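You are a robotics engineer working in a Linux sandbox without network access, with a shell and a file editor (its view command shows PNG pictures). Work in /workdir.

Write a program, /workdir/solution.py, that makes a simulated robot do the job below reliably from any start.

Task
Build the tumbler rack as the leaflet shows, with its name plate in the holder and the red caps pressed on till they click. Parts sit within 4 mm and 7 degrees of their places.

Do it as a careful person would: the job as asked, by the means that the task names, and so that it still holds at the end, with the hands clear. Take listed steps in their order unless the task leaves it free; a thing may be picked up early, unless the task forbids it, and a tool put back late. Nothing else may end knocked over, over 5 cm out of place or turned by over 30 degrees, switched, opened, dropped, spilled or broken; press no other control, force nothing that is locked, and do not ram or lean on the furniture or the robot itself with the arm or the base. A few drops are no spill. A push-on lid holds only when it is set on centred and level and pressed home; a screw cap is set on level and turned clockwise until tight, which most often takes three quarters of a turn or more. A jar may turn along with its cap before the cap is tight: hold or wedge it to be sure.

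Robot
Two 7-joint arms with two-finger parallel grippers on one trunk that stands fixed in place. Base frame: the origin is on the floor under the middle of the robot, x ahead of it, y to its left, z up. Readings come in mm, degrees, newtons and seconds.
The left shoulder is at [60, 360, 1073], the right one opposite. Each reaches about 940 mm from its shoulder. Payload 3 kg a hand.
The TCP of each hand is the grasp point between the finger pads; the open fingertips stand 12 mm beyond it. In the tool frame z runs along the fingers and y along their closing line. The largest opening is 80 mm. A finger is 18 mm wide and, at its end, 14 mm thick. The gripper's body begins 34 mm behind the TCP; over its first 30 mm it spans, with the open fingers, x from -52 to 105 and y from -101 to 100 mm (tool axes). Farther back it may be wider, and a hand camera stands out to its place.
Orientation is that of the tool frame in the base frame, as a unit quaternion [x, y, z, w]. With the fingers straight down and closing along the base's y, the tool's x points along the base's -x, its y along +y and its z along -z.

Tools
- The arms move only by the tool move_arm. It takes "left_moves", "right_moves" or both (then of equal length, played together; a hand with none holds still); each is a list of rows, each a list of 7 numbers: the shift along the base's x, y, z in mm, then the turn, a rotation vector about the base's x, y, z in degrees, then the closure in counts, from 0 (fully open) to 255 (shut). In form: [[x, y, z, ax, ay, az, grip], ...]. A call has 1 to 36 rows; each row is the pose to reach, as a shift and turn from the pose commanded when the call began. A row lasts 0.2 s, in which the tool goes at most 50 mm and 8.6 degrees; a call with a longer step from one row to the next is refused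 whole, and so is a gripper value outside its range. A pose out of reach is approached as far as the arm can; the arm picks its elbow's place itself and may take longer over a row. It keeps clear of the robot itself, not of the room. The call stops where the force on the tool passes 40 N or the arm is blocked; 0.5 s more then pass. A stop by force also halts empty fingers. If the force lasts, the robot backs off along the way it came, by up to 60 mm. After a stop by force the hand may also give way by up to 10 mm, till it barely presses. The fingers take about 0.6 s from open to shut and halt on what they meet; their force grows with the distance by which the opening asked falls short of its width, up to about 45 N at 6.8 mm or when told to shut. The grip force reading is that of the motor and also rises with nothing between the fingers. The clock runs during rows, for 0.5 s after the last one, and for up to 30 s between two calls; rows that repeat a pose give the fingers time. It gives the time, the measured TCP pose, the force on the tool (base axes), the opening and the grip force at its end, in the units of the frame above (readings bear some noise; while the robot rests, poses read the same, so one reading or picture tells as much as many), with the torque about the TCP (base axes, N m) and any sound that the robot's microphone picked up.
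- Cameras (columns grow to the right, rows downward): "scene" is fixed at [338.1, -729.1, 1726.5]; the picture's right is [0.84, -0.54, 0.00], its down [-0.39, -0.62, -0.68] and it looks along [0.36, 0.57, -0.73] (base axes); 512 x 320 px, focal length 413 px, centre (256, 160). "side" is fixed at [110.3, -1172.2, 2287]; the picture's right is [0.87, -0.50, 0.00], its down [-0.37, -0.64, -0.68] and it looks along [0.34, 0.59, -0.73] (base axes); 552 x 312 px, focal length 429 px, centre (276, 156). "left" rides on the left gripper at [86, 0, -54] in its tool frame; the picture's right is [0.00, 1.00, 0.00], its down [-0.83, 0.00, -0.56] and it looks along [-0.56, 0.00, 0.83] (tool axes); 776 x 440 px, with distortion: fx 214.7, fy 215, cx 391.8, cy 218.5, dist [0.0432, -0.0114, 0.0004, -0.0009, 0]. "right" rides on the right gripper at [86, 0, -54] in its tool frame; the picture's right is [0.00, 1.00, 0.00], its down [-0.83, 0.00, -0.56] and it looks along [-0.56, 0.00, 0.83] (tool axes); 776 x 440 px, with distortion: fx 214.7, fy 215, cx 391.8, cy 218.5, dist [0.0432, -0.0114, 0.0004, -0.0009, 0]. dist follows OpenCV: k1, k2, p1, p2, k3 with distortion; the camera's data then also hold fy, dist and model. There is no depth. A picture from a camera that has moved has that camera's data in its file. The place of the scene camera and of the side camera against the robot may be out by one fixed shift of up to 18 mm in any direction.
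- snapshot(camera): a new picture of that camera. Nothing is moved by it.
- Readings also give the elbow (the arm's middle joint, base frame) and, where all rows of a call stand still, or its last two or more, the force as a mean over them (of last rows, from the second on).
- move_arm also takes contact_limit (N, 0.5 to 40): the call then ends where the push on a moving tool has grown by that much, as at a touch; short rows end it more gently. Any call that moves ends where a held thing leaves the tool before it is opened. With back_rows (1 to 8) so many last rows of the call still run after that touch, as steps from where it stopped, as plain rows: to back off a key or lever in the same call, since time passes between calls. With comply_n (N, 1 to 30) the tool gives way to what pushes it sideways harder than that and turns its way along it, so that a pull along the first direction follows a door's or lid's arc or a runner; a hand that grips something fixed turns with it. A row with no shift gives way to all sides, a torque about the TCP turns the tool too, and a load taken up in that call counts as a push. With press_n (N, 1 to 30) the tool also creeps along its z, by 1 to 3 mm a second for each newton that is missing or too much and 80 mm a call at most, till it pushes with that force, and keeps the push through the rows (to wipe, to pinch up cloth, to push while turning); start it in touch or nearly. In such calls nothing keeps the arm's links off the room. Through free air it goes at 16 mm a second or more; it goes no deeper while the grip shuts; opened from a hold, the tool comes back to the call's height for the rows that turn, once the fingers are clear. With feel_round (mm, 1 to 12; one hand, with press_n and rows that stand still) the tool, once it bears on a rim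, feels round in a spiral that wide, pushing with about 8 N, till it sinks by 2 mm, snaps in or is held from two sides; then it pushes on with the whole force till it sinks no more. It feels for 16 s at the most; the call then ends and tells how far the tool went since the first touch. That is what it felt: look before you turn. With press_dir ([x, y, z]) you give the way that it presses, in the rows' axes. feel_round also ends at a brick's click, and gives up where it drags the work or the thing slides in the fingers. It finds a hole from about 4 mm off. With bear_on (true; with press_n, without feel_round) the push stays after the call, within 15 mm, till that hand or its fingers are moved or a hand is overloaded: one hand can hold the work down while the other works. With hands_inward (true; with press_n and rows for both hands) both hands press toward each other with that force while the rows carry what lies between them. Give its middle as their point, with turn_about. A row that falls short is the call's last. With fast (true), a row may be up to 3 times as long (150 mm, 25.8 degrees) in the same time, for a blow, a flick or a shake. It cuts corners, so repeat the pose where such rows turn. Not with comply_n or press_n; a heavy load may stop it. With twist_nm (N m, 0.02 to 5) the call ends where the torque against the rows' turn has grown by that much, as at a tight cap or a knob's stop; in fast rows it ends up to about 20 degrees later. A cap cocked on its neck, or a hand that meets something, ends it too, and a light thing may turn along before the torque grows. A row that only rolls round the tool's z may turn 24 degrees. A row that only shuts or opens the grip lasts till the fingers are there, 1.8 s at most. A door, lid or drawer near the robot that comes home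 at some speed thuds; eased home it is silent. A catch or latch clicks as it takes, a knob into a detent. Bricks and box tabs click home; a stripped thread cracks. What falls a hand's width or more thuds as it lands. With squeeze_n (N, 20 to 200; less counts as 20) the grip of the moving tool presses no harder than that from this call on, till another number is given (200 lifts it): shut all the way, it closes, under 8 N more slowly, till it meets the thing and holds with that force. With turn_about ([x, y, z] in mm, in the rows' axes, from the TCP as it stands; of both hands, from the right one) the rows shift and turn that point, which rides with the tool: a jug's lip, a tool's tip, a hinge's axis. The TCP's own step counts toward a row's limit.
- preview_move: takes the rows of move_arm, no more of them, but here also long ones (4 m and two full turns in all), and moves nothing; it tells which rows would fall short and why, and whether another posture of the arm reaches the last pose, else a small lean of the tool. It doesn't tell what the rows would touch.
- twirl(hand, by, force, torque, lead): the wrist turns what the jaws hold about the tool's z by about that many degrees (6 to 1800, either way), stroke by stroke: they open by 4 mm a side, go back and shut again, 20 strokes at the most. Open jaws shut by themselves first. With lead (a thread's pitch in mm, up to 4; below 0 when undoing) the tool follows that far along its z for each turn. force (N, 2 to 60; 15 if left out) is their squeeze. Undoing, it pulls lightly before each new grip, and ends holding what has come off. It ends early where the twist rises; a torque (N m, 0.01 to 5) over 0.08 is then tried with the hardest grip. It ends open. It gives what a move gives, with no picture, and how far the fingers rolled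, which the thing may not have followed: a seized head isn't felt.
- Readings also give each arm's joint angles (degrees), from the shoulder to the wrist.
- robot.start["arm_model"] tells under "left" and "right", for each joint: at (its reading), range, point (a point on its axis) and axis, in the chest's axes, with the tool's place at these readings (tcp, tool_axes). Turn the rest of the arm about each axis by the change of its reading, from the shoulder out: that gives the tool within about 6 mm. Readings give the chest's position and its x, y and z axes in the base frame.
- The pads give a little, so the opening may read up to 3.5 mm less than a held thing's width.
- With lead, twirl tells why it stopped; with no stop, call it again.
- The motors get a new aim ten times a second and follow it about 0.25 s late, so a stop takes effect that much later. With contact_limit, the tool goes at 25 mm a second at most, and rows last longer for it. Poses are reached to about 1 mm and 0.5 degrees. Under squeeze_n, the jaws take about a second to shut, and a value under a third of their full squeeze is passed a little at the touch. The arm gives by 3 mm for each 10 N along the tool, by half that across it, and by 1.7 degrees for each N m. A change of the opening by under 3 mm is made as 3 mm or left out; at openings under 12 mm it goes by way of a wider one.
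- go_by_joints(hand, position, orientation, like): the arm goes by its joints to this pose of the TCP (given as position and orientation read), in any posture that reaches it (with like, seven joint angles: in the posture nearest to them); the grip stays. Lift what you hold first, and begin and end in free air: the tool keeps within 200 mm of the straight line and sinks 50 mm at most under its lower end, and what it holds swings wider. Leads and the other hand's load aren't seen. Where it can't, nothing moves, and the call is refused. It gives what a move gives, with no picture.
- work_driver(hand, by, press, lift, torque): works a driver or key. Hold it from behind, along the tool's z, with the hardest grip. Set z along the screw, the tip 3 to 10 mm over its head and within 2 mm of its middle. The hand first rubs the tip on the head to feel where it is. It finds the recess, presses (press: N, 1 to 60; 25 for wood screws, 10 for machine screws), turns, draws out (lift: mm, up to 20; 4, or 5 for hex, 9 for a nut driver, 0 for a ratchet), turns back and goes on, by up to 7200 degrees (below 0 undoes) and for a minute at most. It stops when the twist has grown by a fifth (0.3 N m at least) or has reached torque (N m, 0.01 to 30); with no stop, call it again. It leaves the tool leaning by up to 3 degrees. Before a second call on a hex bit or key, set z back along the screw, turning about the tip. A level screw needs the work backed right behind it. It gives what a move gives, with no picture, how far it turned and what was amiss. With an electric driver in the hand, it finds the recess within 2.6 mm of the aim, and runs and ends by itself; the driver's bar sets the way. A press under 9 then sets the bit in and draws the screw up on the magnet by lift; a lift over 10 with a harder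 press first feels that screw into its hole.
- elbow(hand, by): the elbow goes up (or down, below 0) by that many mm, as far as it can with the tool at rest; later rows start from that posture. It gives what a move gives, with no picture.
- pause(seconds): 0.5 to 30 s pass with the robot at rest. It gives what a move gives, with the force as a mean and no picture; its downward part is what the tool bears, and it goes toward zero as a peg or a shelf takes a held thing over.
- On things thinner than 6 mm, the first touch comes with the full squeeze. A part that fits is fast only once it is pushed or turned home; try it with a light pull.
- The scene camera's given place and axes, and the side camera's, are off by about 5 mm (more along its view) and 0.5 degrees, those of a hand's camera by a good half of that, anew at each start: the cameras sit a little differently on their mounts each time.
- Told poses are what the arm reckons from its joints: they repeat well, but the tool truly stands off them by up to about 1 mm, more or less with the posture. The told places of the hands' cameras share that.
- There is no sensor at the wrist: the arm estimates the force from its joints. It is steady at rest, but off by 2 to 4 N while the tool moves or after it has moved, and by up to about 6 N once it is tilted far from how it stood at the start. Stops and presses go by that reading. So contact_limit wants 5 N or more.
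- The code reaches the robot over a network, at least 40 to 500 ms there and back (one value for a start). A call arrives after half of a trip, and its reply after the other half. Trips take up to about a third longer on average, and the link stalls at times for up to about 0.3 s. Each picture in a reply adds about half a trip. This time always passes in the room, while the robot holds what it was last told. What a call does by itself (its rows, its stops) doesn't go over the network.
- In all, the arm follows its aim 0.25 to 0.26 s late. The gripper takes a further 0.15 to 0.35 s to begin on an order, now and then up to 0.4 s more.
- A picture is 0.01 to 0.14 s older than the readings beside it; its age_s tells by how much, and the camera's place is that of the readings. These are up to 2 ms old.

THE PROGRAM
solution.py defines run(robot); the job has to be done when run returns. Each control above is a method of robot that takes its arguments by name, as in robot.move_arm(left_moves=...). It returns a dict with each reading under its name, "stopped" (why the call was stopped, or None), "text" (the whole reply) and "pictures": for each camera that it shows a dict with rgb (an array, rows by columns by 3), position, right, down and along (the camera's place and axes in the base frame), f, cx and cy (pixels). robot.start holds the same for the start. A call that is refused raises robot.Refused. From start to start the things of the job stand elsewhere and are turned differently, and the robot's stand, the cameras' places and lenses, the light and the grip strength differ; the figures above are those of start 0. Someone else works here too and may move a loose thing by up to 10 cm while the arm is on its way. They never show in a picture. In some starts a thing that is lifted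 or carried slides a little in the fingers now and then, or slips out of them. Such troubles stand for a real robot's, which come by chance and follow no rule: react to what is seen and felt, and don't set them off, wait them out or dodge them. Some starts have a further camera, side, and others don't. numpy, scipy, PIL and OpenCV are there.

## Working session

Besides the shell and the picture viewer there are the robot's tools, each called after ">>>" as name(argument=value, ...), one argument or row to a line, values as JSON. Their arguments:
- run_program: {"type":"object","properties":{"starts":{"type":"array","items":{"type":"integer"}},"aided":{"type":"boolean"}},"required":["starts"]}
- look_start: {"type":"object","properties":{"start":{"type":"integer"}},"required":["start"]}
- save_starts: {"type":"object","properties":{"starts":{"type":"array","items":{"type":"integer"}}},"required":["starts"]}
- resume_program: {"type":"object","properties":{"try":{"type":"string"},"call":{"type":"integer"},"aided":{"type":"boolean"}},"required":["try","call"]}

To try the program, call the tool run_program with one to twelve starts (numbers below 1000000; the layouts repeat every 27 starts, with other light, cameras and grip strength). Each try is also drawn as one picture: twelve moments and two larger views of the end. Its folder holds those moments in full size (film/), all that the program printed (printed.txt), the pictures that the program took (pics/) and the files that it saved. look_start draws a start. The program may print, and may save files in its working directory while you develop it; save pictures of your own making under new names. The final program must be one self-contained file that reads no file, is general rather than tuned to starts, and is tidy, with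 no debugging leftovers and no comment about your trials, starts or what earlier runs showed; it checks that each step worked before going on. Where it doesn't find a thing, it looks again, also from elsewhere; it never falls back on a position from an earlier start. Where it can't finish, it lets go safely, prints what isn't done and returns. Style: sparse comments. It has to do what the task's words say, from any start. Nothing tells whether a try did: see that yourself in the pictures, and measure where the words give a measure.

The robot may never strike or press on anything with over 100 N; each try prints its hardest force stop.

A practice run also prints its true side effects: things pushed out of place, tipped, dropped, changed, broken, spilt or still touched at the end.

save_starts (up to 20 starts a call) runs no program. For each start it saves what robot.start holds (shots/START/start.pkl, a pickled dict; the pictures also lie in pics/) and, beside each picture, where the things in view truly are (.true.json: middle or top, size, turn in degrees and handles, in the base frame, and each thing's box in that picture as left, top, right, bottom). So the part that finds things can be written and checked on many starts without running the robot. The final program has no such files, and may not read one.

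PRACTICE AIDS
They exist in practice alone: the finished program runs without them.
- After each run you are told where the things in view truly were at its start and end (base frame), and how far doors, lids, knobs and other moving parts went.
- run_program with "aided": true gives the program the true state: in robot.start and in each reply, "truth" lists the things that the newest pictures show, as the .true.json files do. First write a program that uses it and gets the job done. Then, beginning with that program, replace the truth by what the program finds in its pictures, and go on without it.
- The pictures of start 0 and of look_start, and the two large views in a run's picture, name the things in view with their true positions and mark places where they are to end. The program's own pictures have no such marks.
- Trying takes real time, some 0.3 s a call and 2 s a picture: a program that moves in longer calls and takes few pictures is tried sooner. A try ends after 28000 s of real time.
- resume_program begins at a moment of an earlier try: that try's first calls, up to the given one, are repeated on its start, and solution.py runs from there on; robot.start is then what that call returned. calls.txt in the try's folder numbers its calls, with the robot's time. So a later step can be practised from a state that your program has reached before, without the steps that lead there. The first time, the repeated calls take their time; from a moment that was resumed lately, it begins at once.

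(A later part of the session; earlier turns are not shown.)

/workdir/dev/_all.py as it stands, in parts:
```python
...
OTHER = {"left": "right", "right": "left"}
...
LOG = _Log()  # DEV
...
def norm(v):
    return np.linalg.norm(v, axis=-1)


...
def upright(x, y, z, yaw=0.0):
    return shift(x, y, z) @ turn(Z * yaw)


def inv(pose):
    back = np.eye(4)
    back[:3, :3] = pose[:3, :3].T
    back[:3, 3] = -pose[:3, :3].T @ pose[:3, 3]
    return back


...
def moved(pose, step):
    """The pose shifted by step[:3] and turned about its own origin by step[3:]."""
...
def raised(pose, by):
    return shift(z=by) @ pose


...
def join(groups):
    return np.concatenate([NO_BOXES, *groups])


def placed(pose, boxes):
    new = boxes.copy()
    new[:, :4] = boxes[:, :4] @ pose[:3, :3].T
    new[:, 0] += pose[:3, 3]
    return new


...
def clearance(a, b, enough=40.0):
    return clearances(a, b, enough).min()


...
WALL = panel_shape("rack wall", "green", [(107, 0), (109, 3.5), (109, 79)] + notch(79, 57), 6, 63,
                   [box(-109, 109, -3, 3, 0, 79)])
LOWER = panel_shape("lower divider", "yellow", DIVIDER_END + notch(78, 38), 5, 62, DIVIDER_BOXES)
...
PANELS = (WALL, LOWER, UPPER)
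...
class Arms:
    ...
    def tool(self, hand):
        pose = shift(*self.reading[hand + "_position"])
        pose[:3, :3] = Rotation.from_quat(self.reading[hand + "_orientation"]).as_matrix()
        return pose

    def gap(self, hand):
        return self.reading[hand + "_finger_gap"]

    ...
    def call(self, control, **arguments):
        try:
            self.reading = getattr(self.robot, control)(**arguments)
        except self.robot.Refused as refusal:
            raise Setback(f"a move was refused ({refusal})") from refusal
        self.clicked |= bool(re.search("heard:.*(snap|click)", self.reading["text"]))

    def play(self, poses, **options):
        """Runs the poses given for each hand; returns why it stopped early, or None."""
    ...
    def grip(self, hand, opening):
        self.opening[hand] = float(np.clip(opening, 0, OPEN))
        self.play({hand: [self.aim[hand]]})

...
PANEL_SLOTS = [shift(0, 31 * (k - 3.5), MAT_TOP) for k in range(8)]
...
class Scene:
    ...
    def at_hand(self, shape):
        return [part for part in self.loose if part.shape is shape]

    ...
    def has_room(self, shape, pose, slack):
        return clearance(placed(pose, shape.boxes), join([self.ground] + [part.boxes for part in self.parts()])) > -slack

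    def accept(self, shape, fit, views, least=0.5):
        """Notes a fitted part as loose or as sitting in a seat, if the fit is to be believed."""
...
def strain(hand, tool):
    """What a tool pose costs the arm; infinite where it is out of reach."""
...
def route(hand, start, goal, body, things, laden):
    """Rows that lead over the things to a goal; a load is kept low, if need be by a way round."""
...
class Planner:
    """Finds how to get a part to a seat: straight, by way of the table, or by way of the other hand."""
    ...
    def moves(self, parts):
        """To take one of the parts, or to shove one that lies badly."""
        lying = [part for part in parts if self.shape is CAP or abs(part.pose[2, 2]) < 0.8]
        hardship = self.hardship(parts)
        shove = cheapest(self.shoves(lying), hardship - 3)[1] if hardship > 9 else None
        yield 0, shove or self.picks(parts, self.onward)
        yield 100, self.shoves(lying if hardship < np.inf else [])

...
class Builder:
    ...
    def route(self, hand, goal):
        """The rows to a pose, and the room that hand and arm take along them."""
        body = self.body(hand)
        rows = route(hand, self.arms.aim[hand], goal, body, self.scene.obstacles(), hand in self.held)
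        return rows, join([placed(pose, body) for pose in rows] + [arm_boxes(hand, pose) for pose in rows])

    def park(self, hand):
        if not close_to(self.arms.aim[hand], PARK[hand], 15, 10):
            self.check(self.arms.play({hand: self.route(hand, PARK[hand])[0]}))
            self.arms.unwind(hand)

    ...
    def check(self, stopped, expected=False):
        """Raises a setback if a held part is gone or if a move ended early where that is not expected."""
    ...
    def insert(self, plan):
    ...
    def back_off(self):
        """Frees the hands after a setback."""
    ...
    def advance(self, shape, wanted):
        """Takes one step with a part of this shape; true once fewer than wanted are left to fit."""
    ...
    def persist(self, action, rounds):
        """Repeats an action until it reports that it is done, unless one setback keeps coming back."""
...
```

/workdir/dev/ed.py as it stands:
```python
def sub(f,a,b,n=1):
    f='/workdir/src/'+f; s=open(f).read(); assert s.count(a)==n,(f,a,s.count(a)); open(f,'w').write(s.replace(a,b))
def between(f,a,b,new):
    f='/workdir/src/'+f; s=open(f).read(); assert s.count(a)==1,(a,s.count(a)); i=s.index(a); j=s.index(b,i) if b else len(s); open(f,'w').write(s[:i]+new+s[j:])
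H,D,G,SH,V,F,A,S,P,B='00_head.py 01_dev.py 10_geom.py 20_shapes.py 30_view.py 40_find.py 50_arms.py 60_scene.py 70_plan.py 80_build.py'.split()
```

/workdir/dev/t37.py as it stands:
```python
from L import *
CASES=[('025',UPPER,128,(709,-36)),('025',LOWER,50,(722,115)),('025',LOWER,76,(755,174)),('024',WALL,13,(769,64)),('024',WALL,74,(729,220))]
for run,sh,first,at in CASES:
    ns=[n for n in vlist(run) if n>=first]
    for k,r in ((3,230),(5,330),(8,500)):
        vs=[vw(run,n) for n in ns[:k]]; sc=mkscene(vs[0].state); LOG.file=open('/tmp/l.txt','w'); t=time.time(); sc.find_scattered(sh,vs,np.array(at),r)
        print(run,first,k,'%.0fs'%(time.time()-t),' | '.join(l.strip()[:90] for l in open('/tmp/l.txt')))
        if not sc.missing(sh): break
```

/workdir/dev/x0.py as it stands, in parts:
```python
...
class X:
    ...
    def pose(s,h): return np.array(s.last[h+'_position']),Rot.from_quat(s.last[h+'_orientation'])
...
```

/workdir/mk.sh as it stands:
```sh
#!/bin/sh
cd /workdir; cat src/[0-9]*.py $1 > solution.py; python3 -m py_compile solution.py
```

View /workdir/v/a.png

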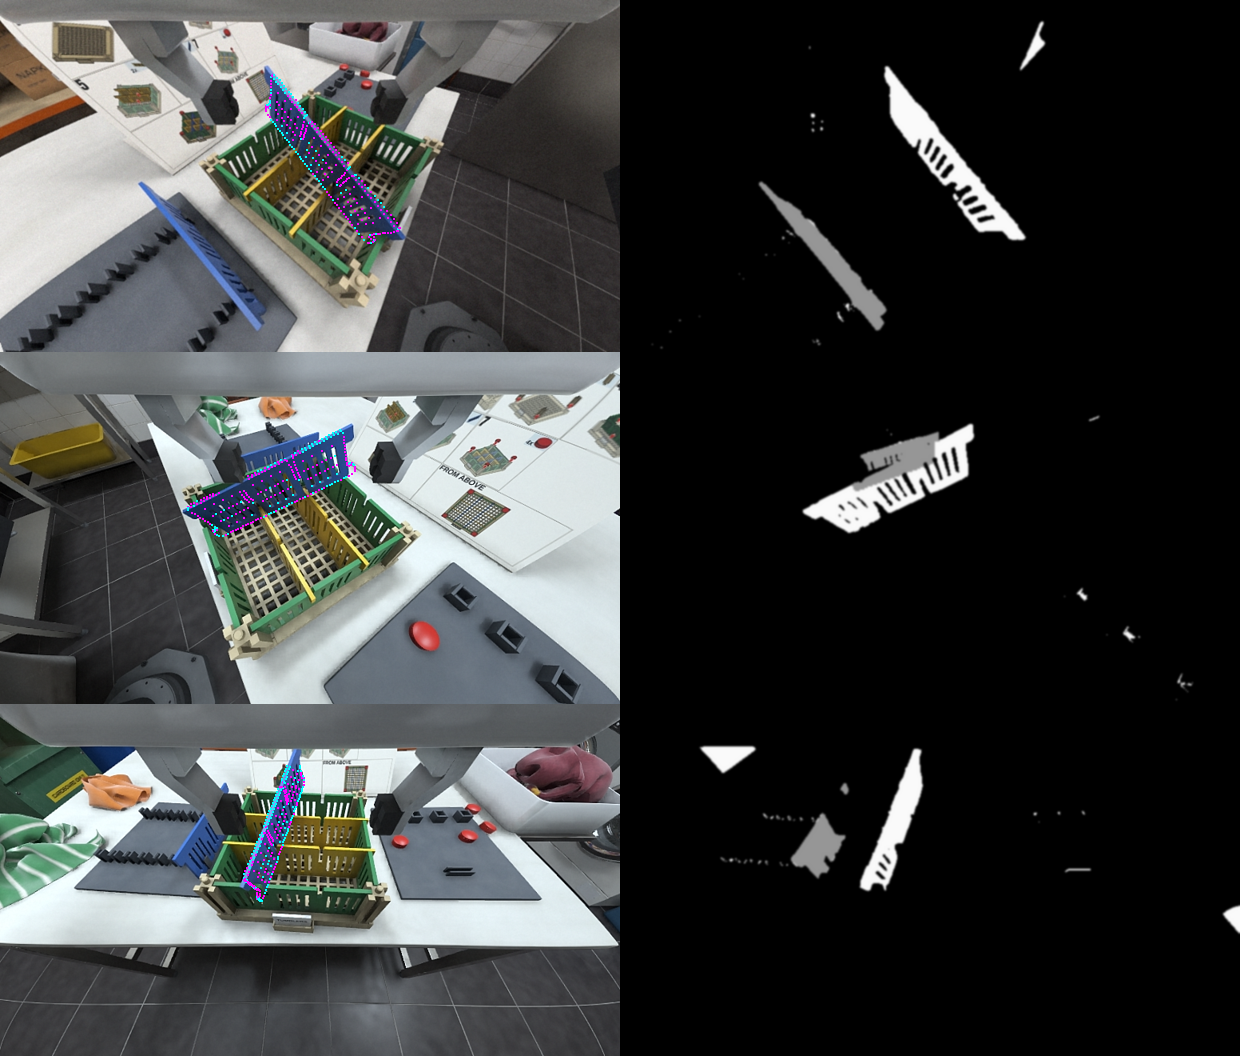

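```bash
cd /workdir && cat > /tmp/e.py <<'E'
import sys; sys.path.insert(0,'/workdir/dev')
from ed import *
between(S,"    def has_room(","    def accept(",'''    def has_room(self, shape, pose, slack):
        """Whether the shape could be there; on the rack, panels of different kinds may interlock."""
        parts = [part for part in self.parts()
                 if part in self.loose or part.shape is shape or not (shape in PANELS and part.shape in PANELS)]
        return clearance(placed(pose, shape.boxes), join([self.ground] + [part.boxes for part in parts])) > -slack

''')
E
python3 /tmp/e.py; cat > dev/cycle.py <<'E'


_travel = Builder.travel
_state = dict(n=0, rng=None)
def _dropping(self, hand, goal, felt=0):
    held = self.held.get(hand)
    if held and felt:
        rng = _state['rng'] = _state['rng'] or np.random.default_rng(int(self.arms.reading['time_s'] * 10))
        _state['n'] += 1
        arms = self.arms
        rows = self.route(hand, raised(goal, felt))[0]
        if _state['n'] > 1:
            spot = upright(rng.uniform(650, 760), self.scene.floor[1, 3] + rng.uniform(40, 300), 850, rng.uniform(-100, 10)) @ inv(held.pose)
            if strain(hand, spot) > 5: spot = moved(spot, np.r_[0, 0, 0, 0, 0, 180])
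            if strain(hand, spot) < 5: rows = self.route(hand, spot)[0]
            self.park(OTHER[hand]); self.check(arms.play({hand: rows})); k = 0
            arms.grip(hand, arms.gap(hand) + 14)
        else:
            k = max(1, int(len(rows) * rng.uniform(0.1, 0.5)))
            shut = arms.rows(hand, rows[:k + 3]); arms.opening[hand] = arms.gap(hand) + 14
            arms.call('move_arm', **{hand + '_moves': (shut[:k] + arms.rows(hand, rows[:k + 3])[k:])[:36]}); arms.aim[hand] = arms.tool(hand)
        LOG('DROP', k, len(rows), arms.tool(hand) @ held.pose)
        self.check('left the tool')
    _travel(self, hand, goal, felt)
Builder.travel = _dropping
def _openings(self):
    parts = self.scene.at_hand(self.shape)
    slots = [self.scene.mats['left'] @ s for s in PANEL_SLOTS]
    stray = [p for p in parts if min(norm(p.pose[:3, 3] - s[:3, 3]) for s in slots) > 5]
    return self.moves(stray or parts)
Planner.openings = _openings
def _build(self):
    self.persist(self.survey, 4); self.persist(self.draw_floor_near, 5)
    shape = (WALL, WALL, LOWER)[int(self.arms.reading['time_s'] * 10) % 3]
    while time.time() - LOG.t0 < 1500:
        try: self.advance(shape, 0)
        except (Setback, ValueError) as e:
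            LOG('SETBACK', e, '' if isinstance(e, Setback) else traceback.format_exc()); self.back_off()
Builder.build = _build
E
./mk.sh dev/cycle.py; cd dev; python3 t37.py
```

```text
025 128 3 5s found upper divider [715.26  21.89 826.25] yaw 163.3 tilt 18.4 0.86 766 1.00 0
025 50 3 3s 
025 50 5 6s found lower divider [754.56 174.69 837.45] yaw 121.5 tilt 85.4 0.82 1327 0.91 0
025 76 3 5s found lower divider [789.66 193.4  834.62] yaw 110.6 tilt 86.6 0.79 778 0.93 0
024 13 3 4s found rack wall [726.07  96.27 767.56] yaw 113.7 tilt 89.9 0.79 698 0.97 0
024 74 3 5s found rack wall [752.83 280.65 749.34] yaw -2.9 tilt 8.5 0.65 512 0.68 0
```

>>> run_program(
  starts=[0,3,7,13],
)

```text
start 0: the program ran to its end; ended at 634 s after 297 calls; force stops 0; side effects: none; picture: runs/026_start0/film.png
truly, at the start (base frame, mm): rack floor middle [771.0, 38.0, 752.0], turned -89.0 degrees; corner post middle [865.0, -192.0, 803.0], turned -90.0 degrees; corner post middle [939.0, -353.0, 793.0], turned 128.0 degrees; corner post middle [811.0, -307.0, 801.0], turned 106.0 degrees; corner post middle [874.0, -446.0, 791.0], turned 1.0 degrees; rack wall middle [791.0, 448.0, 788.0], turned -4.0 degrees; rack wall middle [789.0, 417.0, 788.0], turned -4.0 degrees; rack wall middle [787.0, 386.0, 788.0], turned -4.0 degrees; rack wall middle [785.0, 355.0, 788.0], turned -4.0 degrees; lower divider middle [783.0, 324.0, 787.0], turned -4.0 degrees; upper divider middle [780.0, 263.0, 787.0], turned -4.0 degrees; lower divider middle [782.0, 294.0, 787.0], turned -4.0 degrees; upper divider middle [778.0, 232.0, 787.0], turned -4.0 degrees; name plate middle [685.0, -285.0, 773.0], turned -90.0 degrees; post cap middle [775.0, -192.0, 755.0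], turned -90.0 degrees; post cap middle [775.0, -254.0, 755.0], turned -90.0 degrees
truly, at the end (base frame, mm): rack floor middle [695.0, 0.0, 752.0], turned -88.0 degrees; corner post middle [865.0, -192.0, 803.0], turned -90.0 degrees; corner post middle [939.0, -353.0, 793.0], turned 128.0 degrees; corner post middle [811.0, -307.0, 801.0], turned 106.0 degrees; corner post middle [874.0, -446.0, 791.0], turned 1.0 degrees; rack wall middle [589.0, -197.0, 784.0], turned 4.0 degrees; rack wall middle [789.0, 417.0, 788.0], turned -4.0 degrees; rack wall middle [787.0, 387.0, 788.0], turned -4.0 degrees; rack wall middle [691.0, 129.0, 767.0], turned -40.0 degrees; lower divider middle [783.0, 325.0, 787.0], turned -4.0 degrees; upper divider middle [779.0, 262.0, 787.0], turned -4.0 degrees; lower divider middle [782.0, 294.0, 787.0], turned -4.0 degrees; upper divider middle [777.0, 231.0, 787.0], turned -4.0 degrees; name plate middle [685.0, -285.0, 773.0], turned -90.0 degrees; post cap middle [775.0, -192.0, 755.0], turned -90.0 degrees; post cap middle [775.0, -254.0, 755.0], turned -90.0 degrees
Not fitted: 1 x name plate, 4 x corner post, 4 x rack wall, 2 x lower divider, 2 x upper divider, 4 x post cap

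start 3: the program ran to its end; ended at 652 s after 282 calls; force stops 1, the hardest at 40 N; side effects: none; picture: runs/026_start3/film.png
truly, at the start (base frame, mm): rack floor middle [775.0, 25.0, 752.0], turned -90.0 degrees; corner post middle [865.0, -192.0, 803.0], turned -90.0 degrees; corner post middle [943.0, -305.0, 793.0], turned -52.0 degrees; corner post middle [770.0, -314.0, 801.0], turned -63.0 degrees; corner post middle [920.0, -398.0, 801.0], turned 148.0 degrees; rack wall middle [768.0, 451.0, 788.0], turned 0.0 degrees; rack wall middle [768.0, 420.0, 788.0], turned 0.0 degrees; rack wall middle [768.0, 389.0, 788.0], turned 0.0 degrees; rack wall middle [768.0, 358.0, 788.0], turned 0.0 degrees; lower divider middle [768.0, 327.0, 787.0], turned 0.0 degrees; upper divider middle [768.0, 265.0, 787.0], turned 0.0 degrees; lower divider middle [768.0, 296.0, 787.0], turned 0.0 degrees; upper divider middle [768.0, 234.0, 787.0], turned 0.0 degrees; name plate middle [685.0, -285.0, 773.0], turned -90.0 degrees; post cap middle [804.0, -194.0, 755.0], turned -4.0 degrees; post cap middle [824.0, -265.0, 755.0], turned -98.0 degrees
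truly, at the end (base frame, mm): rack floor middle [722.0, -4.0, 752.0], turned -90.0 degrees; corner post middle [865.0, -192.0, 803.0], turned -90.0 degrees; corner post middle [943.0, -305.0, 793.0], turned -52.0 degrees; corner post middle [770.0, -314.0, 801.0], turned -63.0 degrees; corner post middle [920.0, -398.0, 801.0], turned 148.0 degrees; rack wall middle [768.0, 451.0, 788.0], turned 0.0 degrees; rack wall middle [768.0, 420.0, 788.0], turned 0.0 degrees; rack wall middle [768.0, 389.0, 788.0], turned 0.0 degrees; rack wall middle [768.0, 358.0, 788.0], turned 0.0 degrees; lower divider middle [714.0, 51.0, 770.0], turned -54.0 degrees; upper divider middle [768.0, 266.0, 787.0], turned 0.0 degrees; lower divider middle [807.0, -9.0, 766.0], turned 91.0 degrees; upper divider middle [768.0, 234.0, 787.0], turned 0.0 degrees; name plate middle [685.0, -285.0, 773.0], turned -90.0 degrees; post cap middle [804.0, -194.0, 755.0], turned -4.0 degrees; post cap middle [824.0, -265.0, 755.0], turned -98.0 degrees
Not fitted: 1 x name plate, 4 x corner post, 4 x rack wall, 1 x lower divider, 2 x upper divider, 4 x post cap

start 7: the program ran to its end; ended at 662 s after 301 calls; force stops 0; side effects: none; picture: runs/026_start7/film.png
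truly, at the start (base frame, mm): rack floor middle [775.0, 25.0, 752.0], turned -90.0 degrees; corner post middle [859.0, -189.0, 803.0], turned -89.0 degrees; corner post middle [960.0, -307.0, 793.0], turned 101.0 degrees; corner post middle [826.0, -356.0, 801.0], turned 104.0 degrees; corner post middle [905.0, -393.0, 801.0], turned 162.0 degrees; rack wall middle [777.0, 457.0, 788.0], turned -3.0 degrees; rack wall middle [775.0, 426.0, 788.0], turned -3.0 degrees; rack wall middle [774.0, 395.0, 788.0], turned -3.0 degrees; rack wall middle [772.0, 364.0, 788.0], turned -3.0 degrees; lower divider middle [771.0, 333.0, 787.0], turned -3.0 degrees; upper divider middle [768.0, 271.0, 787.0], turned -3.0 degrees; lower divider middle [769.0, 302.0, 787.0], turned -3.0 degrees; upper divider middle [766.0, 240.0, 787.0], turned -3.0 degrees; name plate middle [681.0, -285.0, 773.0], turned -89.0 degrees; post cap middle [803.0, -162.0, 755.0], turned 147.0 degrees; post cap middle [770.0, -252.0, 755.0], turned -89.0 degrees
truly, at the end (base frame, mm): rack floor middle [689.0, -2.0, 752.0], turned -92.0 degrees; corner post middle [859.0, -189.0, 803.0], turned -89.0 degrees; corner post middle [960.0, -307.0, 793.0], turned 101.0 degrees; corner post middle [826.0, -356.0, 801.0], turned 104.0 degrees; corner post middle [905.0, -393.0, 801.0], turned 162.0 degrees; rack wall middle [877.0, -15.0, 743.0], turned -91.0 degrees; rack wall middle [636.0, 194.0, 747.0], turned -3.0 degrees; rack wall middle [763.0, -5.0, 767.0], turned -27.0 degrees; rack wall middle [772.0, 364.0, 788.0], turned -3.0 degrees; lower divider middle [771.0, 333.0, 787.0], turned -3.0 degrees; upper divider middle [767.0, 271.0, 787.0], turned -3.0 degrees; lower divider middle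 [769.0, 302.0, 787.0], turned -3.0 degrees; upper divider middle [766.0, 240.0, 787.0], turned -3.0 degrees; name plate middle [681.0, -285.0, 773.0], turned -89.0 degrees; post cap middle [803.0, -162.0, 755.0], turned 147.0 degrees; post cap middle [770.0, -252.0, 755.0], turned -89.0 degrees
Not fitted: 1 x name plate, 4 x corner post, 3 x rack wall, 2 x lower divider, 2 x upper divider, 4 x post cap

start 13: the program ran to its end; ended at 606 s after 296 calls; force stops 0; side effects: none; picture: runs/026_start13/film.png
truly, at the start (base frame, mm): rack floor middle [756.0, 23.0, 752.0], turned 82.0 degrees; corner post middle [829.0, -163.0, 801.0], turned -37.0 degrees; corner post middle [829.0, -264.0, 801.0], turned -80.0 degrees; corner post middle [790.0, -432.0, 793.0], turned -178.0 degrees; corner post middle [935.0, -435.0, 793.0], turned 94.0 degrees; rack wall middle [777.0, 441.0, 788.0], turned -2.0 degrees; rack wall middle [775.0, 410.0, 788.0], turned -2.0 degrees; rack wall middle [774.0, 379.0, 788.0], turned -2.0 degrees; rack wall middle [773.0, 348.0, 788.0], turned -2.0 degrees; lower divider middle [772.0, 317.0, 787.0], turned -2.0 degrees; upper divider middle [770.0, 255.0, 787.0], turned -2.0 degrees; lower divider middle [771.0, 286.0, 787.0], turned -2.0 degrees; upper divider middle [769.0, 224.0, 787.0], turned -2.0 degrees; name plate middle [685.0, -285.0, 773.0], turned -90.0 degrees; post cap middle [920.0, -360.0, 755.0], turned -177.0 degrees; post cap middle [775.0, -254.0, 755.0], turned -90.0 degrees
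truly, at the end (base frame, mm): rack floor middle [682.0, 1.0, 752.0], turned 90.0 degrees; corner post middle [829.0, -163.0, 801.0], turned -37.0 degrees; corner post middle [829.0, -264.0, 801.0], turned -80.0 degrees; corner post middle [790.0, -432.0, 793.0], turned -178.0 degrees; corner post middle [935.0, -435.0, 793.0], turned 94.0 degrees; rack wall middle [777.0, 441.0, 788.0], turned -2.0 degrees; rack wall middle [830.0, 356.0, 787.0], turned -9.0 degrees; rack wall middle [674.0, -117.0, 804.0], turned 180.0 degrees; rack wall middle [793.0, 0.0, 804.0], turned 90.0 degrees; lower divider middle [772.0, 317.0, 787.0], turned -2.0 degrees; upper divider middle [770.0, 255.0, 787.0], turned -2.0 degrees; lower divider middle [771.0, 286.0, 787.0], turned -2.0 degrees; upper divider middle [769.0, 224.0, 787.0], turned -2.0 degrees; name plate middle [685.0, -285.0, 773.0], turned -90.0 degrees; post cap middle [920.0, -360.0, 755.0], turned -177.0 degrees; post cap middle [775.0, -254.0, 755.0], turned -90.0 degrees
Not fitted: 1 x name plate, 4 x corner post, 2 x rack wall, 2 x lower divider, 2 x upper divider, 4 x post cap
```

```bash
cd /workdir && ./mk.sh && wc -l solution.py src/*.py && cat lg.sh && cat dev/cycle.py && ls
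```

```text
  2040 solution.py
    29 src/00_head.py
    34 src/01_dev.py
   158 src/10_geom.py
   134 src/20_shapes.py
   162 src/30_view.py
   301 src/40_find.py
   170 src/50_arms.py
   285 src/60_scene.py
   331 src/70_plan.py
   436 src/80_build.py
  4080 total
#!/bin/sh
# lg.sh run [from to]: brief log ; with range shows moves too
f=$(ls -d /workdir/runs/$1* | head -1)/log.txt
if [ -z "$2" ]; then grep -v -e "view #" -e "^      #" -e register -e "^ plan" -e confirm $f | sed -e 's/  */ /g' -e 's/\[ /[/g' | cut -c1-${W:-230}
else awk -v a=$2 -v b=$3 '/#[0-9]+/{match($0,/#[0-9]+/); n=substr($0,RSTART+1,RLENGTH-1)+0} n>=a&&n<=b' $f | sed -e 's/  */ /g' -e 's/\[ /[/g' -e 's/; the commanded pose.*//' | cut -c1-${W:-250}; fi


_travel = Builder.travel
_state = dict(n=0, rng=None)
def _dropping(self, hand, goal, felt=0):
    held = self.held.get(hand)
    if held and felt:
        rng = _state['rng'] = _state['rng'] or np.random.default_rng(int(self.arms.reading['time_s'] * 10))
        _state['n'] += 1
        arms = self.arms
        rows = self.route(hand, raised(goal, felt))[0]
        if _state['n'] > 1:
            spot = upright(rng.uniform(650, 760), self.scene.floor[1, 3] + rng.uniform(40, 300), 850, rng.uniform(-100, 10)) @ inv(held.pose)
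            if strain(hand, spot) > 5: spot = moved(spot, np.r_[0, 0, 0, 0, 0, 180])
            if strain(hand, spot) < 5: rows = self.route(hand, spot)[0]
            self.park(OTHER[hand]); self.check(arms.play({hand: rows})); k = 0
            arms.grip(hand, arms.gap(hand) + 14)
        else:
            k = max(1, int(len(rows) * rng.uniform(0.1, 0.5)))
            shut = arms.rows(hand, rows[:k + 3]); arms.opening[hand] = arms.gap(hand) + 14
            arms.call('move_arm', **{hand + '_moves': (shut[:k] + arms.rows(hand, rows[:k + 3])[k:])[:36]}); arms.aim[hand] = arms.tool(hand)
        LOG('DROP', k, len(rows), arms.tool(hand) @ held.pose)
        self.check('left the tool')
    _travel(self, hand, goal, felt)
Builder.travel = _dropping
def _openings(self):
    parts = self.scene.at_hand(self.shape)
    slots = [self.scene.mats['left'] @ s for s in PANEL_SLOTS]
    stray = [p for p in parts if min(norm(p.pose[:3, 3] - s[:3, 3]) for s in slots) > 5]
    return self.moves(stray or parts)
Planner.openings = _openings
def _build(self):
    self.persist(self.survey, 4); self.persist(self.draw_floor_near, 5)
    shape = (WALL, WALL, LOWER)[int(self.arms.reading['time_s'] * 10) % 3]
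    while time.time() - LOG.t0 < 1500:
        try: self.advance(shape, 0)
        except (Setback, ValueError) as e:
            LOG('SETBACK', e, '' if isinstance(e, Setback) else traceback.format_exc()); self.back_off()
Builder.build = _build
__pycache__
cfg.json
dev
lg.sh
mk.sh
pics
resume
rs.sh
runs
shots
solution.py
src
start0
up.py
v
```

```bash
cd /workdir && cat src/00_head.py src/01_dev.py src/10_geom.py src/20_shapes.py
```

```text
"""Builds the tumbler rack: name plate, posts, walls, lower and upper dividers, caps.

Lengths are in mm and angles in degrees; poses are 4x4 matrices in the base frame.
"""
import collections
import contextlib
import copy
import functools
import heapq
import itertools
import re

import cv2
import numpy as np
from scipy import ndimage
from scipy.optimize import least_squares
from scipy.spatial.transform import Rotation

X, Y, Z = np.eye(3)
TABLE = 740.0
HANDS = ("right", "left")
OTHER = {"left": "right", "right": "left"}
SIDE = {"left": 1, "right": -1}


class Setback(Exception):
    """A step did not work out; it may be tried again after a new look."""


import pickle, time, os, traceback  # DEV
np.set_printoptions(suppress=True, precision=1, linewidth=200)  # DEV
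class _Log:  # DEV
    n = 0; t0 = time.time(); file = None; robot = None  # DEV
    def start(s, robot):  # DEV
        s.file = open('log.txt', 'w'); s.calls = 0  # DEV
        class Counted:  # DEV
            def __getattr__(c, name):  # DEV
                a = getattr(robot, name)  # DEV
                if not callable(a) or name == 'Refused': return a  # DEV
                def f(*x, **k):  # DEV
                    s.calls += 1; return a(*x, **k)  # DEV
                return f  # DEV
        return Counted()  # DEV
    def move(s, arms, batch, options):  # DEV
        r = arms.reading  # DEV
        extra = [l for l in r['text'].split('\n') if not l.startswith(('left_', 'right_', 'chest', 'time_s', 'left joints', 'right joints', 'stops so'))]  # DEV
        for h, p in batch.items():  # DEV
            s('      #%d t%.0f' % (s.calls, r['time_s']), h[0], len(p), p[-1][:3, 3], lean_and_heading(h, p[-1])[[0, 1, 3]].round(), 'err', step_between(p[-1], arms.tool(h)), 'F', arms.force(h), 'M', np.round(r[h + '_moment'], 2).tolist() if options else '', 'gap', arms.gap(h), 'q', np.round(r[h + '_joint angles']).astype(int), options or '', ' | '.join(e[:200] for e in extra))  # DEV
    def state(s, scene):  # DEV
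        d = {k: v for k, v in scene.__dict__.items() if k not in ('arms', 'seats', 'loose')}  # DEV
        return dict(d, loose=[(p.shape.name, p.pose) for p in scene.loose], filled=[q.filled for q in scene.seats])  # DEV
    def restore(s, scene, d):  # DEV
        d = dict(d); names = {q.shape.name: q.shape for q in scene.seats}  # DEV
        for q, f in zip(scene.seats, d.pop('filled')): q.filled = f  # DEV
        scene.loose = [Part(names[n], p) for n, p in d.pop('loose')]; scene.__dict__.update(d)  # DEV
    def view(s, view, scene):  # DEV
        s('      view #%d' % s.calls, view.hand)  # DEV
        pickle.dump(dict(hand=view.hand, tool=view.tool, camera=view.camera, screens=view.screens, gap=scene.arms.gap(view.hand), picture={k: v for k, v in view.picture.items() if k != 'rgb'}, state=s.state(scene)), open('v%03d.pkl' % s.calls, 'wb'))  # DEV
    def mark(s, scene):  # DEV
        pickle.dump(s.state(scene), open('m%03d.pkl' % s.calls, 'wb')); s('MARK', s.calls, '%.0f s real' % (time.time() - s.t0))  # DEV
    def __call__(s, *a):  # DEV
        print(*['%.2f' % x if isinstance(x, (float, np.floating)) else ('%s yaw %.1f tilt %.1f' % (x[:3, 3], yaw_of(x), tilt_of(x)) if getattr(x, 'shape', 0) == (4, 4) else x) for x in a], flush=True, file=s.file)  # DEV
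LOG = _Log()  # DEV
# ---------------------------------------------------------------- geometry

def norm(v):
    return np.linalg.norm(v, axis=-1)


def unit(v):
    v = np.asarray(v, float)
    return v / np.maximum(norm(v), 1e-9)[..., None]


def shift(x=0.0, y=0.0, z=0.0):
    pose = np.eye(4)
    pose[:3, 3] = x, y, z
    return pose


def turn(vector):
    pose = np.eye(4)
    pose[:3, :3] = cv2.Rodrigues(np.radians(np.asarray(vector, float)))[0]
    return pose


def upright(x, y, z, yaw=0.0):
    return shift(x, y, z) @ turn(Z * yaw)


def inv(pose):
    back = np.eye(4)
    back[:3, :3] = pose[:3, :3].T
    back[:3, 3] = -pose[:3, :3].T @ pose[:3, 3]
    return back


def apply(pose, points):
    return np.asarray(points, float) @ pose[:3, :3].T + pose[:3, 3]


def moved(pose, step):
    """The pose shifted by step[:3] and turned about its own origin by step[3:]."""
    new = pose.copy()
    new[:3, 3] += step[:3]
    if len(step) > 3:
        new[:3, :3] = turn(step[3:6])[:3, :3] @ pose[:3, :3]
    return new


def step_between(a, b):
    spin = Rotation.from_matrix(b[:3, :3] @ a[:3, :3].T).as_rotvec(degrees=True)
    return np.r_[b[:3, 3] - a[:3, 3], spin]


def close_to(a, b, distance, angle):
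    step = step_between(a, b)
    return norm(step[:3]) < distance and norm(step[3:]) < angle


def raised(pose, by):
    return shift(z=by) @ pose


def yaw_of(pose):
    return np.degrees(np.arctan2(pose[1, 0], pose[0, 0]))


def tilt_of(pose):
    return np.degrees(np.arccos(np.clip(pose[2, 2], -1, 1)))


def wrap(angle, period=360.0):
    return (angle + period / 2) % period - period / 2


def tool_at(point, heading=0.0, pitch=0.0):
    """A tool pose with the camera facing along heading and the fingers pitched that way."""
    return upright(*point, heading) @ turn(Y * (180 - pitch))


def box(x0, x1, y0, y1, z0, z1):
    """A box as rows: middle, its three axes, half sizes."""
    low, high = np.array([x0, y0, z0], float), np.array([x1, y1, z1], float)
    return np.vstack([(low + high) / 2, np.eye(3), np.abs(high - low) / 2])[None]


NO_BOXES = np.zeros((0, 5, 3))
CORNERS = np.array(list(itertools.product((-1, 1), repeat=3)), float)


def join(groups):
    return np.concatenate([NO_BOXES, *groups])


def placed(pose, boxes):
    new = boxes.copy()
    new[:, :4] = boxes[:, :4] @ pose[:3, :3].T
    new[:, 0] += pose[:3, 3]
    return new


def grown(boxes, by):
    new = boxes.copy()
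    new[:, 4] += by
    return new


def corners(boxes):
    return (boxes[:, None, 0] + (CORNERS * boxes[:, None, 4]) @ boxes[:, 1:4]).reshape(-1, 3)


def clearances(a, b, enough=40.0):
    """For each box of a, a lower bound on its distance from the boxes of b, by separating axes."""
    span_a = np.einsum("nij,ni->nj", np.abs(a[:, 1:4]), a[:, 4])
    span_b = np.einsum("nij,ni->nj", np.abs(b[:, 1:4]), b[:, 4])
    apart = (np.abs(a[:, None, 0] - b[None, :, 0]) - span_a[:, None] - span_b[None]).max(-1)
    least = np.full(len(a), float(enough))
    i, j = np.nonzero(apart < enough)
    if len(i):
        a, b = a[i], b[j]
        between = b[:, 0] - a[:, 0]
        crossed = np.cross(a[:, 1:4, None], b[:, None, 1:4]).reshape(-1, 9, 3)
        axes = unit(np.concatenate([a[:, 1:4], b[:, 1:4], crossed + 1e-6, between[:, None] + 1e-6], 1))
        gap = np.abs(np.einsum("nkj,nj->nk", axes, between))
        for one in (a, b):
            gap -= np.einsum("nki,ni->nk", np.abs(axes @ one[:, 1:4].transpose(0, 2, 1)), one[:, 4])
        np.minimum.at(least, i, np.maximum(gap.max(1), apart[i, j]))
    return least


def clearance(a, b, enough=40.0):
    return clearances(a, b, enough).min()


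def free_sight(eye, rays, boxes):
    """How far each unit ray from the eye goes before it meets a box."""
    free = np.full(len(rays), 5000, np.float32)
    for middle, *axes, half in boxes:
        to_box, axes = middle - eye, np.array(axes)
        tangent = to_box @ to_box - half @ half
        near = np.nonzero(rays @ to_box > (np.sqrt(tangent) if tangent > 0 else -np.inf))[0]
        if len(near):
            start, way = -axes @ to_box, rays[near] @ axes.T + 1e-9
            t0, t1 = (-half - start) / way, (half - start) / way
            enter, leave = np.minimum(t0, t1).max(1), np.maximum(t0, t1).min(1)
            free[near] = np.minimum(free[near], np.where((enter < leave) & (enter > 0), enter, np.inf))
    return free


def hidden(points, eye, boxes):
    return free_sight(eye, unit(points - eye), boxes) < norm(points - eye)


def inside(points, boxes):
    within = np.zeros(len(points), bool)
    for middle, *axes, half in boxes:
        within |= (np.abs((points - middle) @ np.array(axes).T) < half).all(1)
    return within


# ---------------------------------------------------------------- the parts
# Each part has its origin in the middle of its underside. An edge sample is a row of
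# point, tangent, the normals of its two faces, and 1 where the first face is the brighter.

POST_PITCH, NOTCH, GRID = 118.0, 118.0 / 3, 216 / 11
FLOOR_TOP, TENON, POST_TOP, PEG_TOP = 24.0, 18.0, 98.0, 107.0
MAT_TOP = 8.0


def edge(a, b, first, second, spacing, brighter=0):
    a, b = np.array(a, float), np.array(b, float)
    count = max(1, int(norm(b - a) / spacing))
    points = a + (b - a) * ((np.arange(count) + 1) / (count + 1))[:, None]
    return np.hstack([points, np.tile(np.r_[unit(b - a), unit(first), unit(second), brighter], (count, 1))])


def rim(outline, z, facing, spacing, brighter=0):
    """The edges round a level face; the outline has the face on its left."""
    rows = []
    for a, b in zip(outline, np.roll(outline, -1, 0)):
        outward = np.cross([b[0] - a[0], b[1] - a[1], 0], Z)
        rows.append(edge([*a, z], [*b, z], Z * facing, outward, spacing, brighter))
    return np.vstack(rows)


def ribs(outline, z0, z1, spacing):
    rows = []
    for a, b, c in zip(np.roll(outline, 1, 0), np.array(outline), np.roll(outline, -1, 0)):
        before, after = np.cross([*(b - a), 0], Z), np.cross([*(c - b), 0], Z)
        if np.cross(before, after)[2] > 0:
            rows.append(edge([*b, z0], [*b, z1], before, after, spacing))
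    return np.vstack(rows)


def prism(outline, z0, z1, spacing):
    return np.vstack([rim(outline, z0, -1, spacing), rim(outline, z1, 1, spacing), ribs(outline, z0, z1, spacing)])


def rectangle(x0, x1, y0, y1):
    return [(x0, y0), (x1, y0), (x1, y1), (x0, y1)]


def square(half, x=0.0, y=0.0):
    return rectangle(x - half, x + half, y - half, y + half)


def circle(radius, count):
    angles = np.arange(count) * 2 * np.pi / count
    return np.c_[np.cos(angles), np.sin(angles)] * radius / np.cos(np.pi / count)


def fourfold(points):
    return [(x * c - y * s, x * s + y * c) for c, s in ((1, 0), (0, 1), (-1, 0), (0, -1)) for x, y in points]


def placed_edges(pose, edges):
    new = edges.copy()
    new[:, :12] = (edges[:, :12].reshape(-1, 3) @ pose[:3, :3].T).reshape(-1, 12)
    new[:, :3] += pose[:3, 3]
    return new


class Shape:
    """Edges to fit, boxes to keep clear of, skin points that show the colour and halo points that do not."""

    def __init__(self, name, colour, edges, boxes, period=360, skin=None, halo=np.zeros((0, 3))):
        self.name, self.colour, self.period, self.halo = name, colour, period, halo
        self.edges, self.boxes = np.vstack(edges), join(boxes)
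        self.low, self.high = corners(self.boxes).min(0), corners(self.boxes).max(0)
        self.middle, self.size = (self.low + self.high) / 2, self.high - self.low
        some = self.edges[np.linspace(0, len(self.edges) - 1, 48).astype(int)]
        self.skin = some[:, :3] - some[:, 6:9] - some[:, 9:12] if skin is None else skin

    def swung(self, vector, pivot=None):
        pivot = self.middle if pivot is None else pivot
        return shift(*pivot) @ turn(vector) @ shift(*-pivot)


def face_band(half, z0, z1, spacing):
    return apply(turn(X * 90), rim(rectangle(-half, half, z0, z1), 0, 1, spacing)[:, :3])


def floor_shape():
    bars = np.arange(-6, 7) * GRID
    gaps = [(max(a + 3, -108), min(b - 3, 108)) for a, b in zip(bars, bars[1:])]
    holes = [rectangle(*u, *v) for u in gaps for v in gaps if min(abs(sum(u)), abs(sum(v))) < 200]
    holes += [square(8.9, *at) for at in square(POST_PITCH)]
    edges = [rim(hole[::-1], FLOOR_TOP, 1, 8, 1) for hole in holes] + [rim(square(135), FLOOR_TOP, 1, 14)]
    return Shape("rack floor", "tan", edges, [box(-135, 135, -135, 135, 0, FLOOR_TOP), HOLDER.boxes])


def post_shape():
    def section(groove):
        return fourfold([(14, -14), (14, -groove), (8, -groove), (8, groove), (14, groove)])
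    edges = [rim(section(5.9), POST_TOP, 1, 2.5), rim(section(3.9), TENON, -1, 3), rim(circle(4, 12), PEG_TOP, 1, 9),
             ribs(section(3.9), TENON, POST_TOP - 3, 5), ribs(square(8), 3, TENON, 4)]
    boxes = [box(-14, 14, -14, 14, TENON, POST_TOP), box(-8, 8, -8, 8, 0, TENON), box(-5, 5, -5, 5, POST_TOP, PEG_TOP)]
    return Shape("corner post", "tan", edges, boxes, 90)


def panel_shape(name, colour, half_outline, thickness, window_top, boxes):
    outline = half_outline + [(-x, z) for x, z in half_outline[::-1]]
    half = thickness / 2
    edges = [rim(outline, side * half, side, 5) for side in (-1, 1)] + [ribs(outline, -half, half, 1.6)]
    for x in np.add.outer([-75.3, 0, 75.3], [-21, -7, 7, 21]).ravel():
        edges += [rim(rectangle(x - 3, x + 3, 12, window_top)[::-1], side * half, side, 20) for side in (-1, 1)]
    return Shape(name, colour, [placed_edges(turn(X * 90), np.vstack(edges))], boxes, 180,
                 face_band(105, 3, 75, 14), face_band(max(outline)[0] + 6, -7, 85, 20))


def notch(mouth, bottom):
    lead = mouth + 3.5 * np.sign(bottom - mouth)
    side = [(5.2, mouth), (3.2, lead), (3.2, bottom)]
    return [(NOTCH + x, z) for x, z in side] + [(NOTCH - x, z) for x, z in side[::-1]]


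DIVIDER_END = [(112, 0), (114, 3.5), (114, 59), (124, 59), (126, 62), (126, 78)]
DIVIDER_BOXES = [box(-114, 114, -2.5, 2.5, 0, 59), box(-126, 126, -2.5, 2.5, 59, 78)]
HOLDER = Shape("holder", "tan", [rim(rectangle(-146, -138, -31, 31)[::-1], FLOOR_TOP, 1, 3, 1)],
               [box(-149, -135, -34, 34, 0, FLOOR_TOP)])
FLOOR = floor_shape()
POST = post_shape()
WALL = panel_shape("rack wall", "green", [(107, 0), (109, 3.5), (109, 79)] + notch(79, 57), 6, 63,
                   [box(-109, 109, -3, 3, 0, 79)])
LOWER = panel_shape("lower divider", "yellow", DIVIDER_END + notch(78, 38), 5, 62, DIVIDER_BOXES)
UPPER = panel_shape("upper divider", "blue", notch(0, 40)[::-1] + DIVIDER_END, 5, 62, DIVIDER_BOXES)
PLATE = Shape("name plate", "ink", [prism(rectangle(-30, 30, -2.5, 2.5), 0, 50, 2.4)],
              [box(-30, 30, -2.5, 2.5, 0, 50)], 180, face_band(23, 36, 39, 3) + 2.5 * Y, face_band(31, 27, 47, 5) + 2.5 * Y)
CAP = Shape("post cap", "red", [rim(circle(17, 40), 0, -1, 9), rim(circle(17, 40), 12, 1, 9)],
            [placed(turn(Z * a), box(-16.6, 16.6, -6.9, 6.9, 0, 14)) for a in (0, 45, 90, 135)], 0)
MAT = Shape("mat", None, [prism(rectangle(-149, 149, -129, 129), 0, MAT_TOP, 6)], [box(-149, 149, -129, 129, 0, MAT_TOP)])
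PANELS = (WALL, LOWER, UPPER)
```

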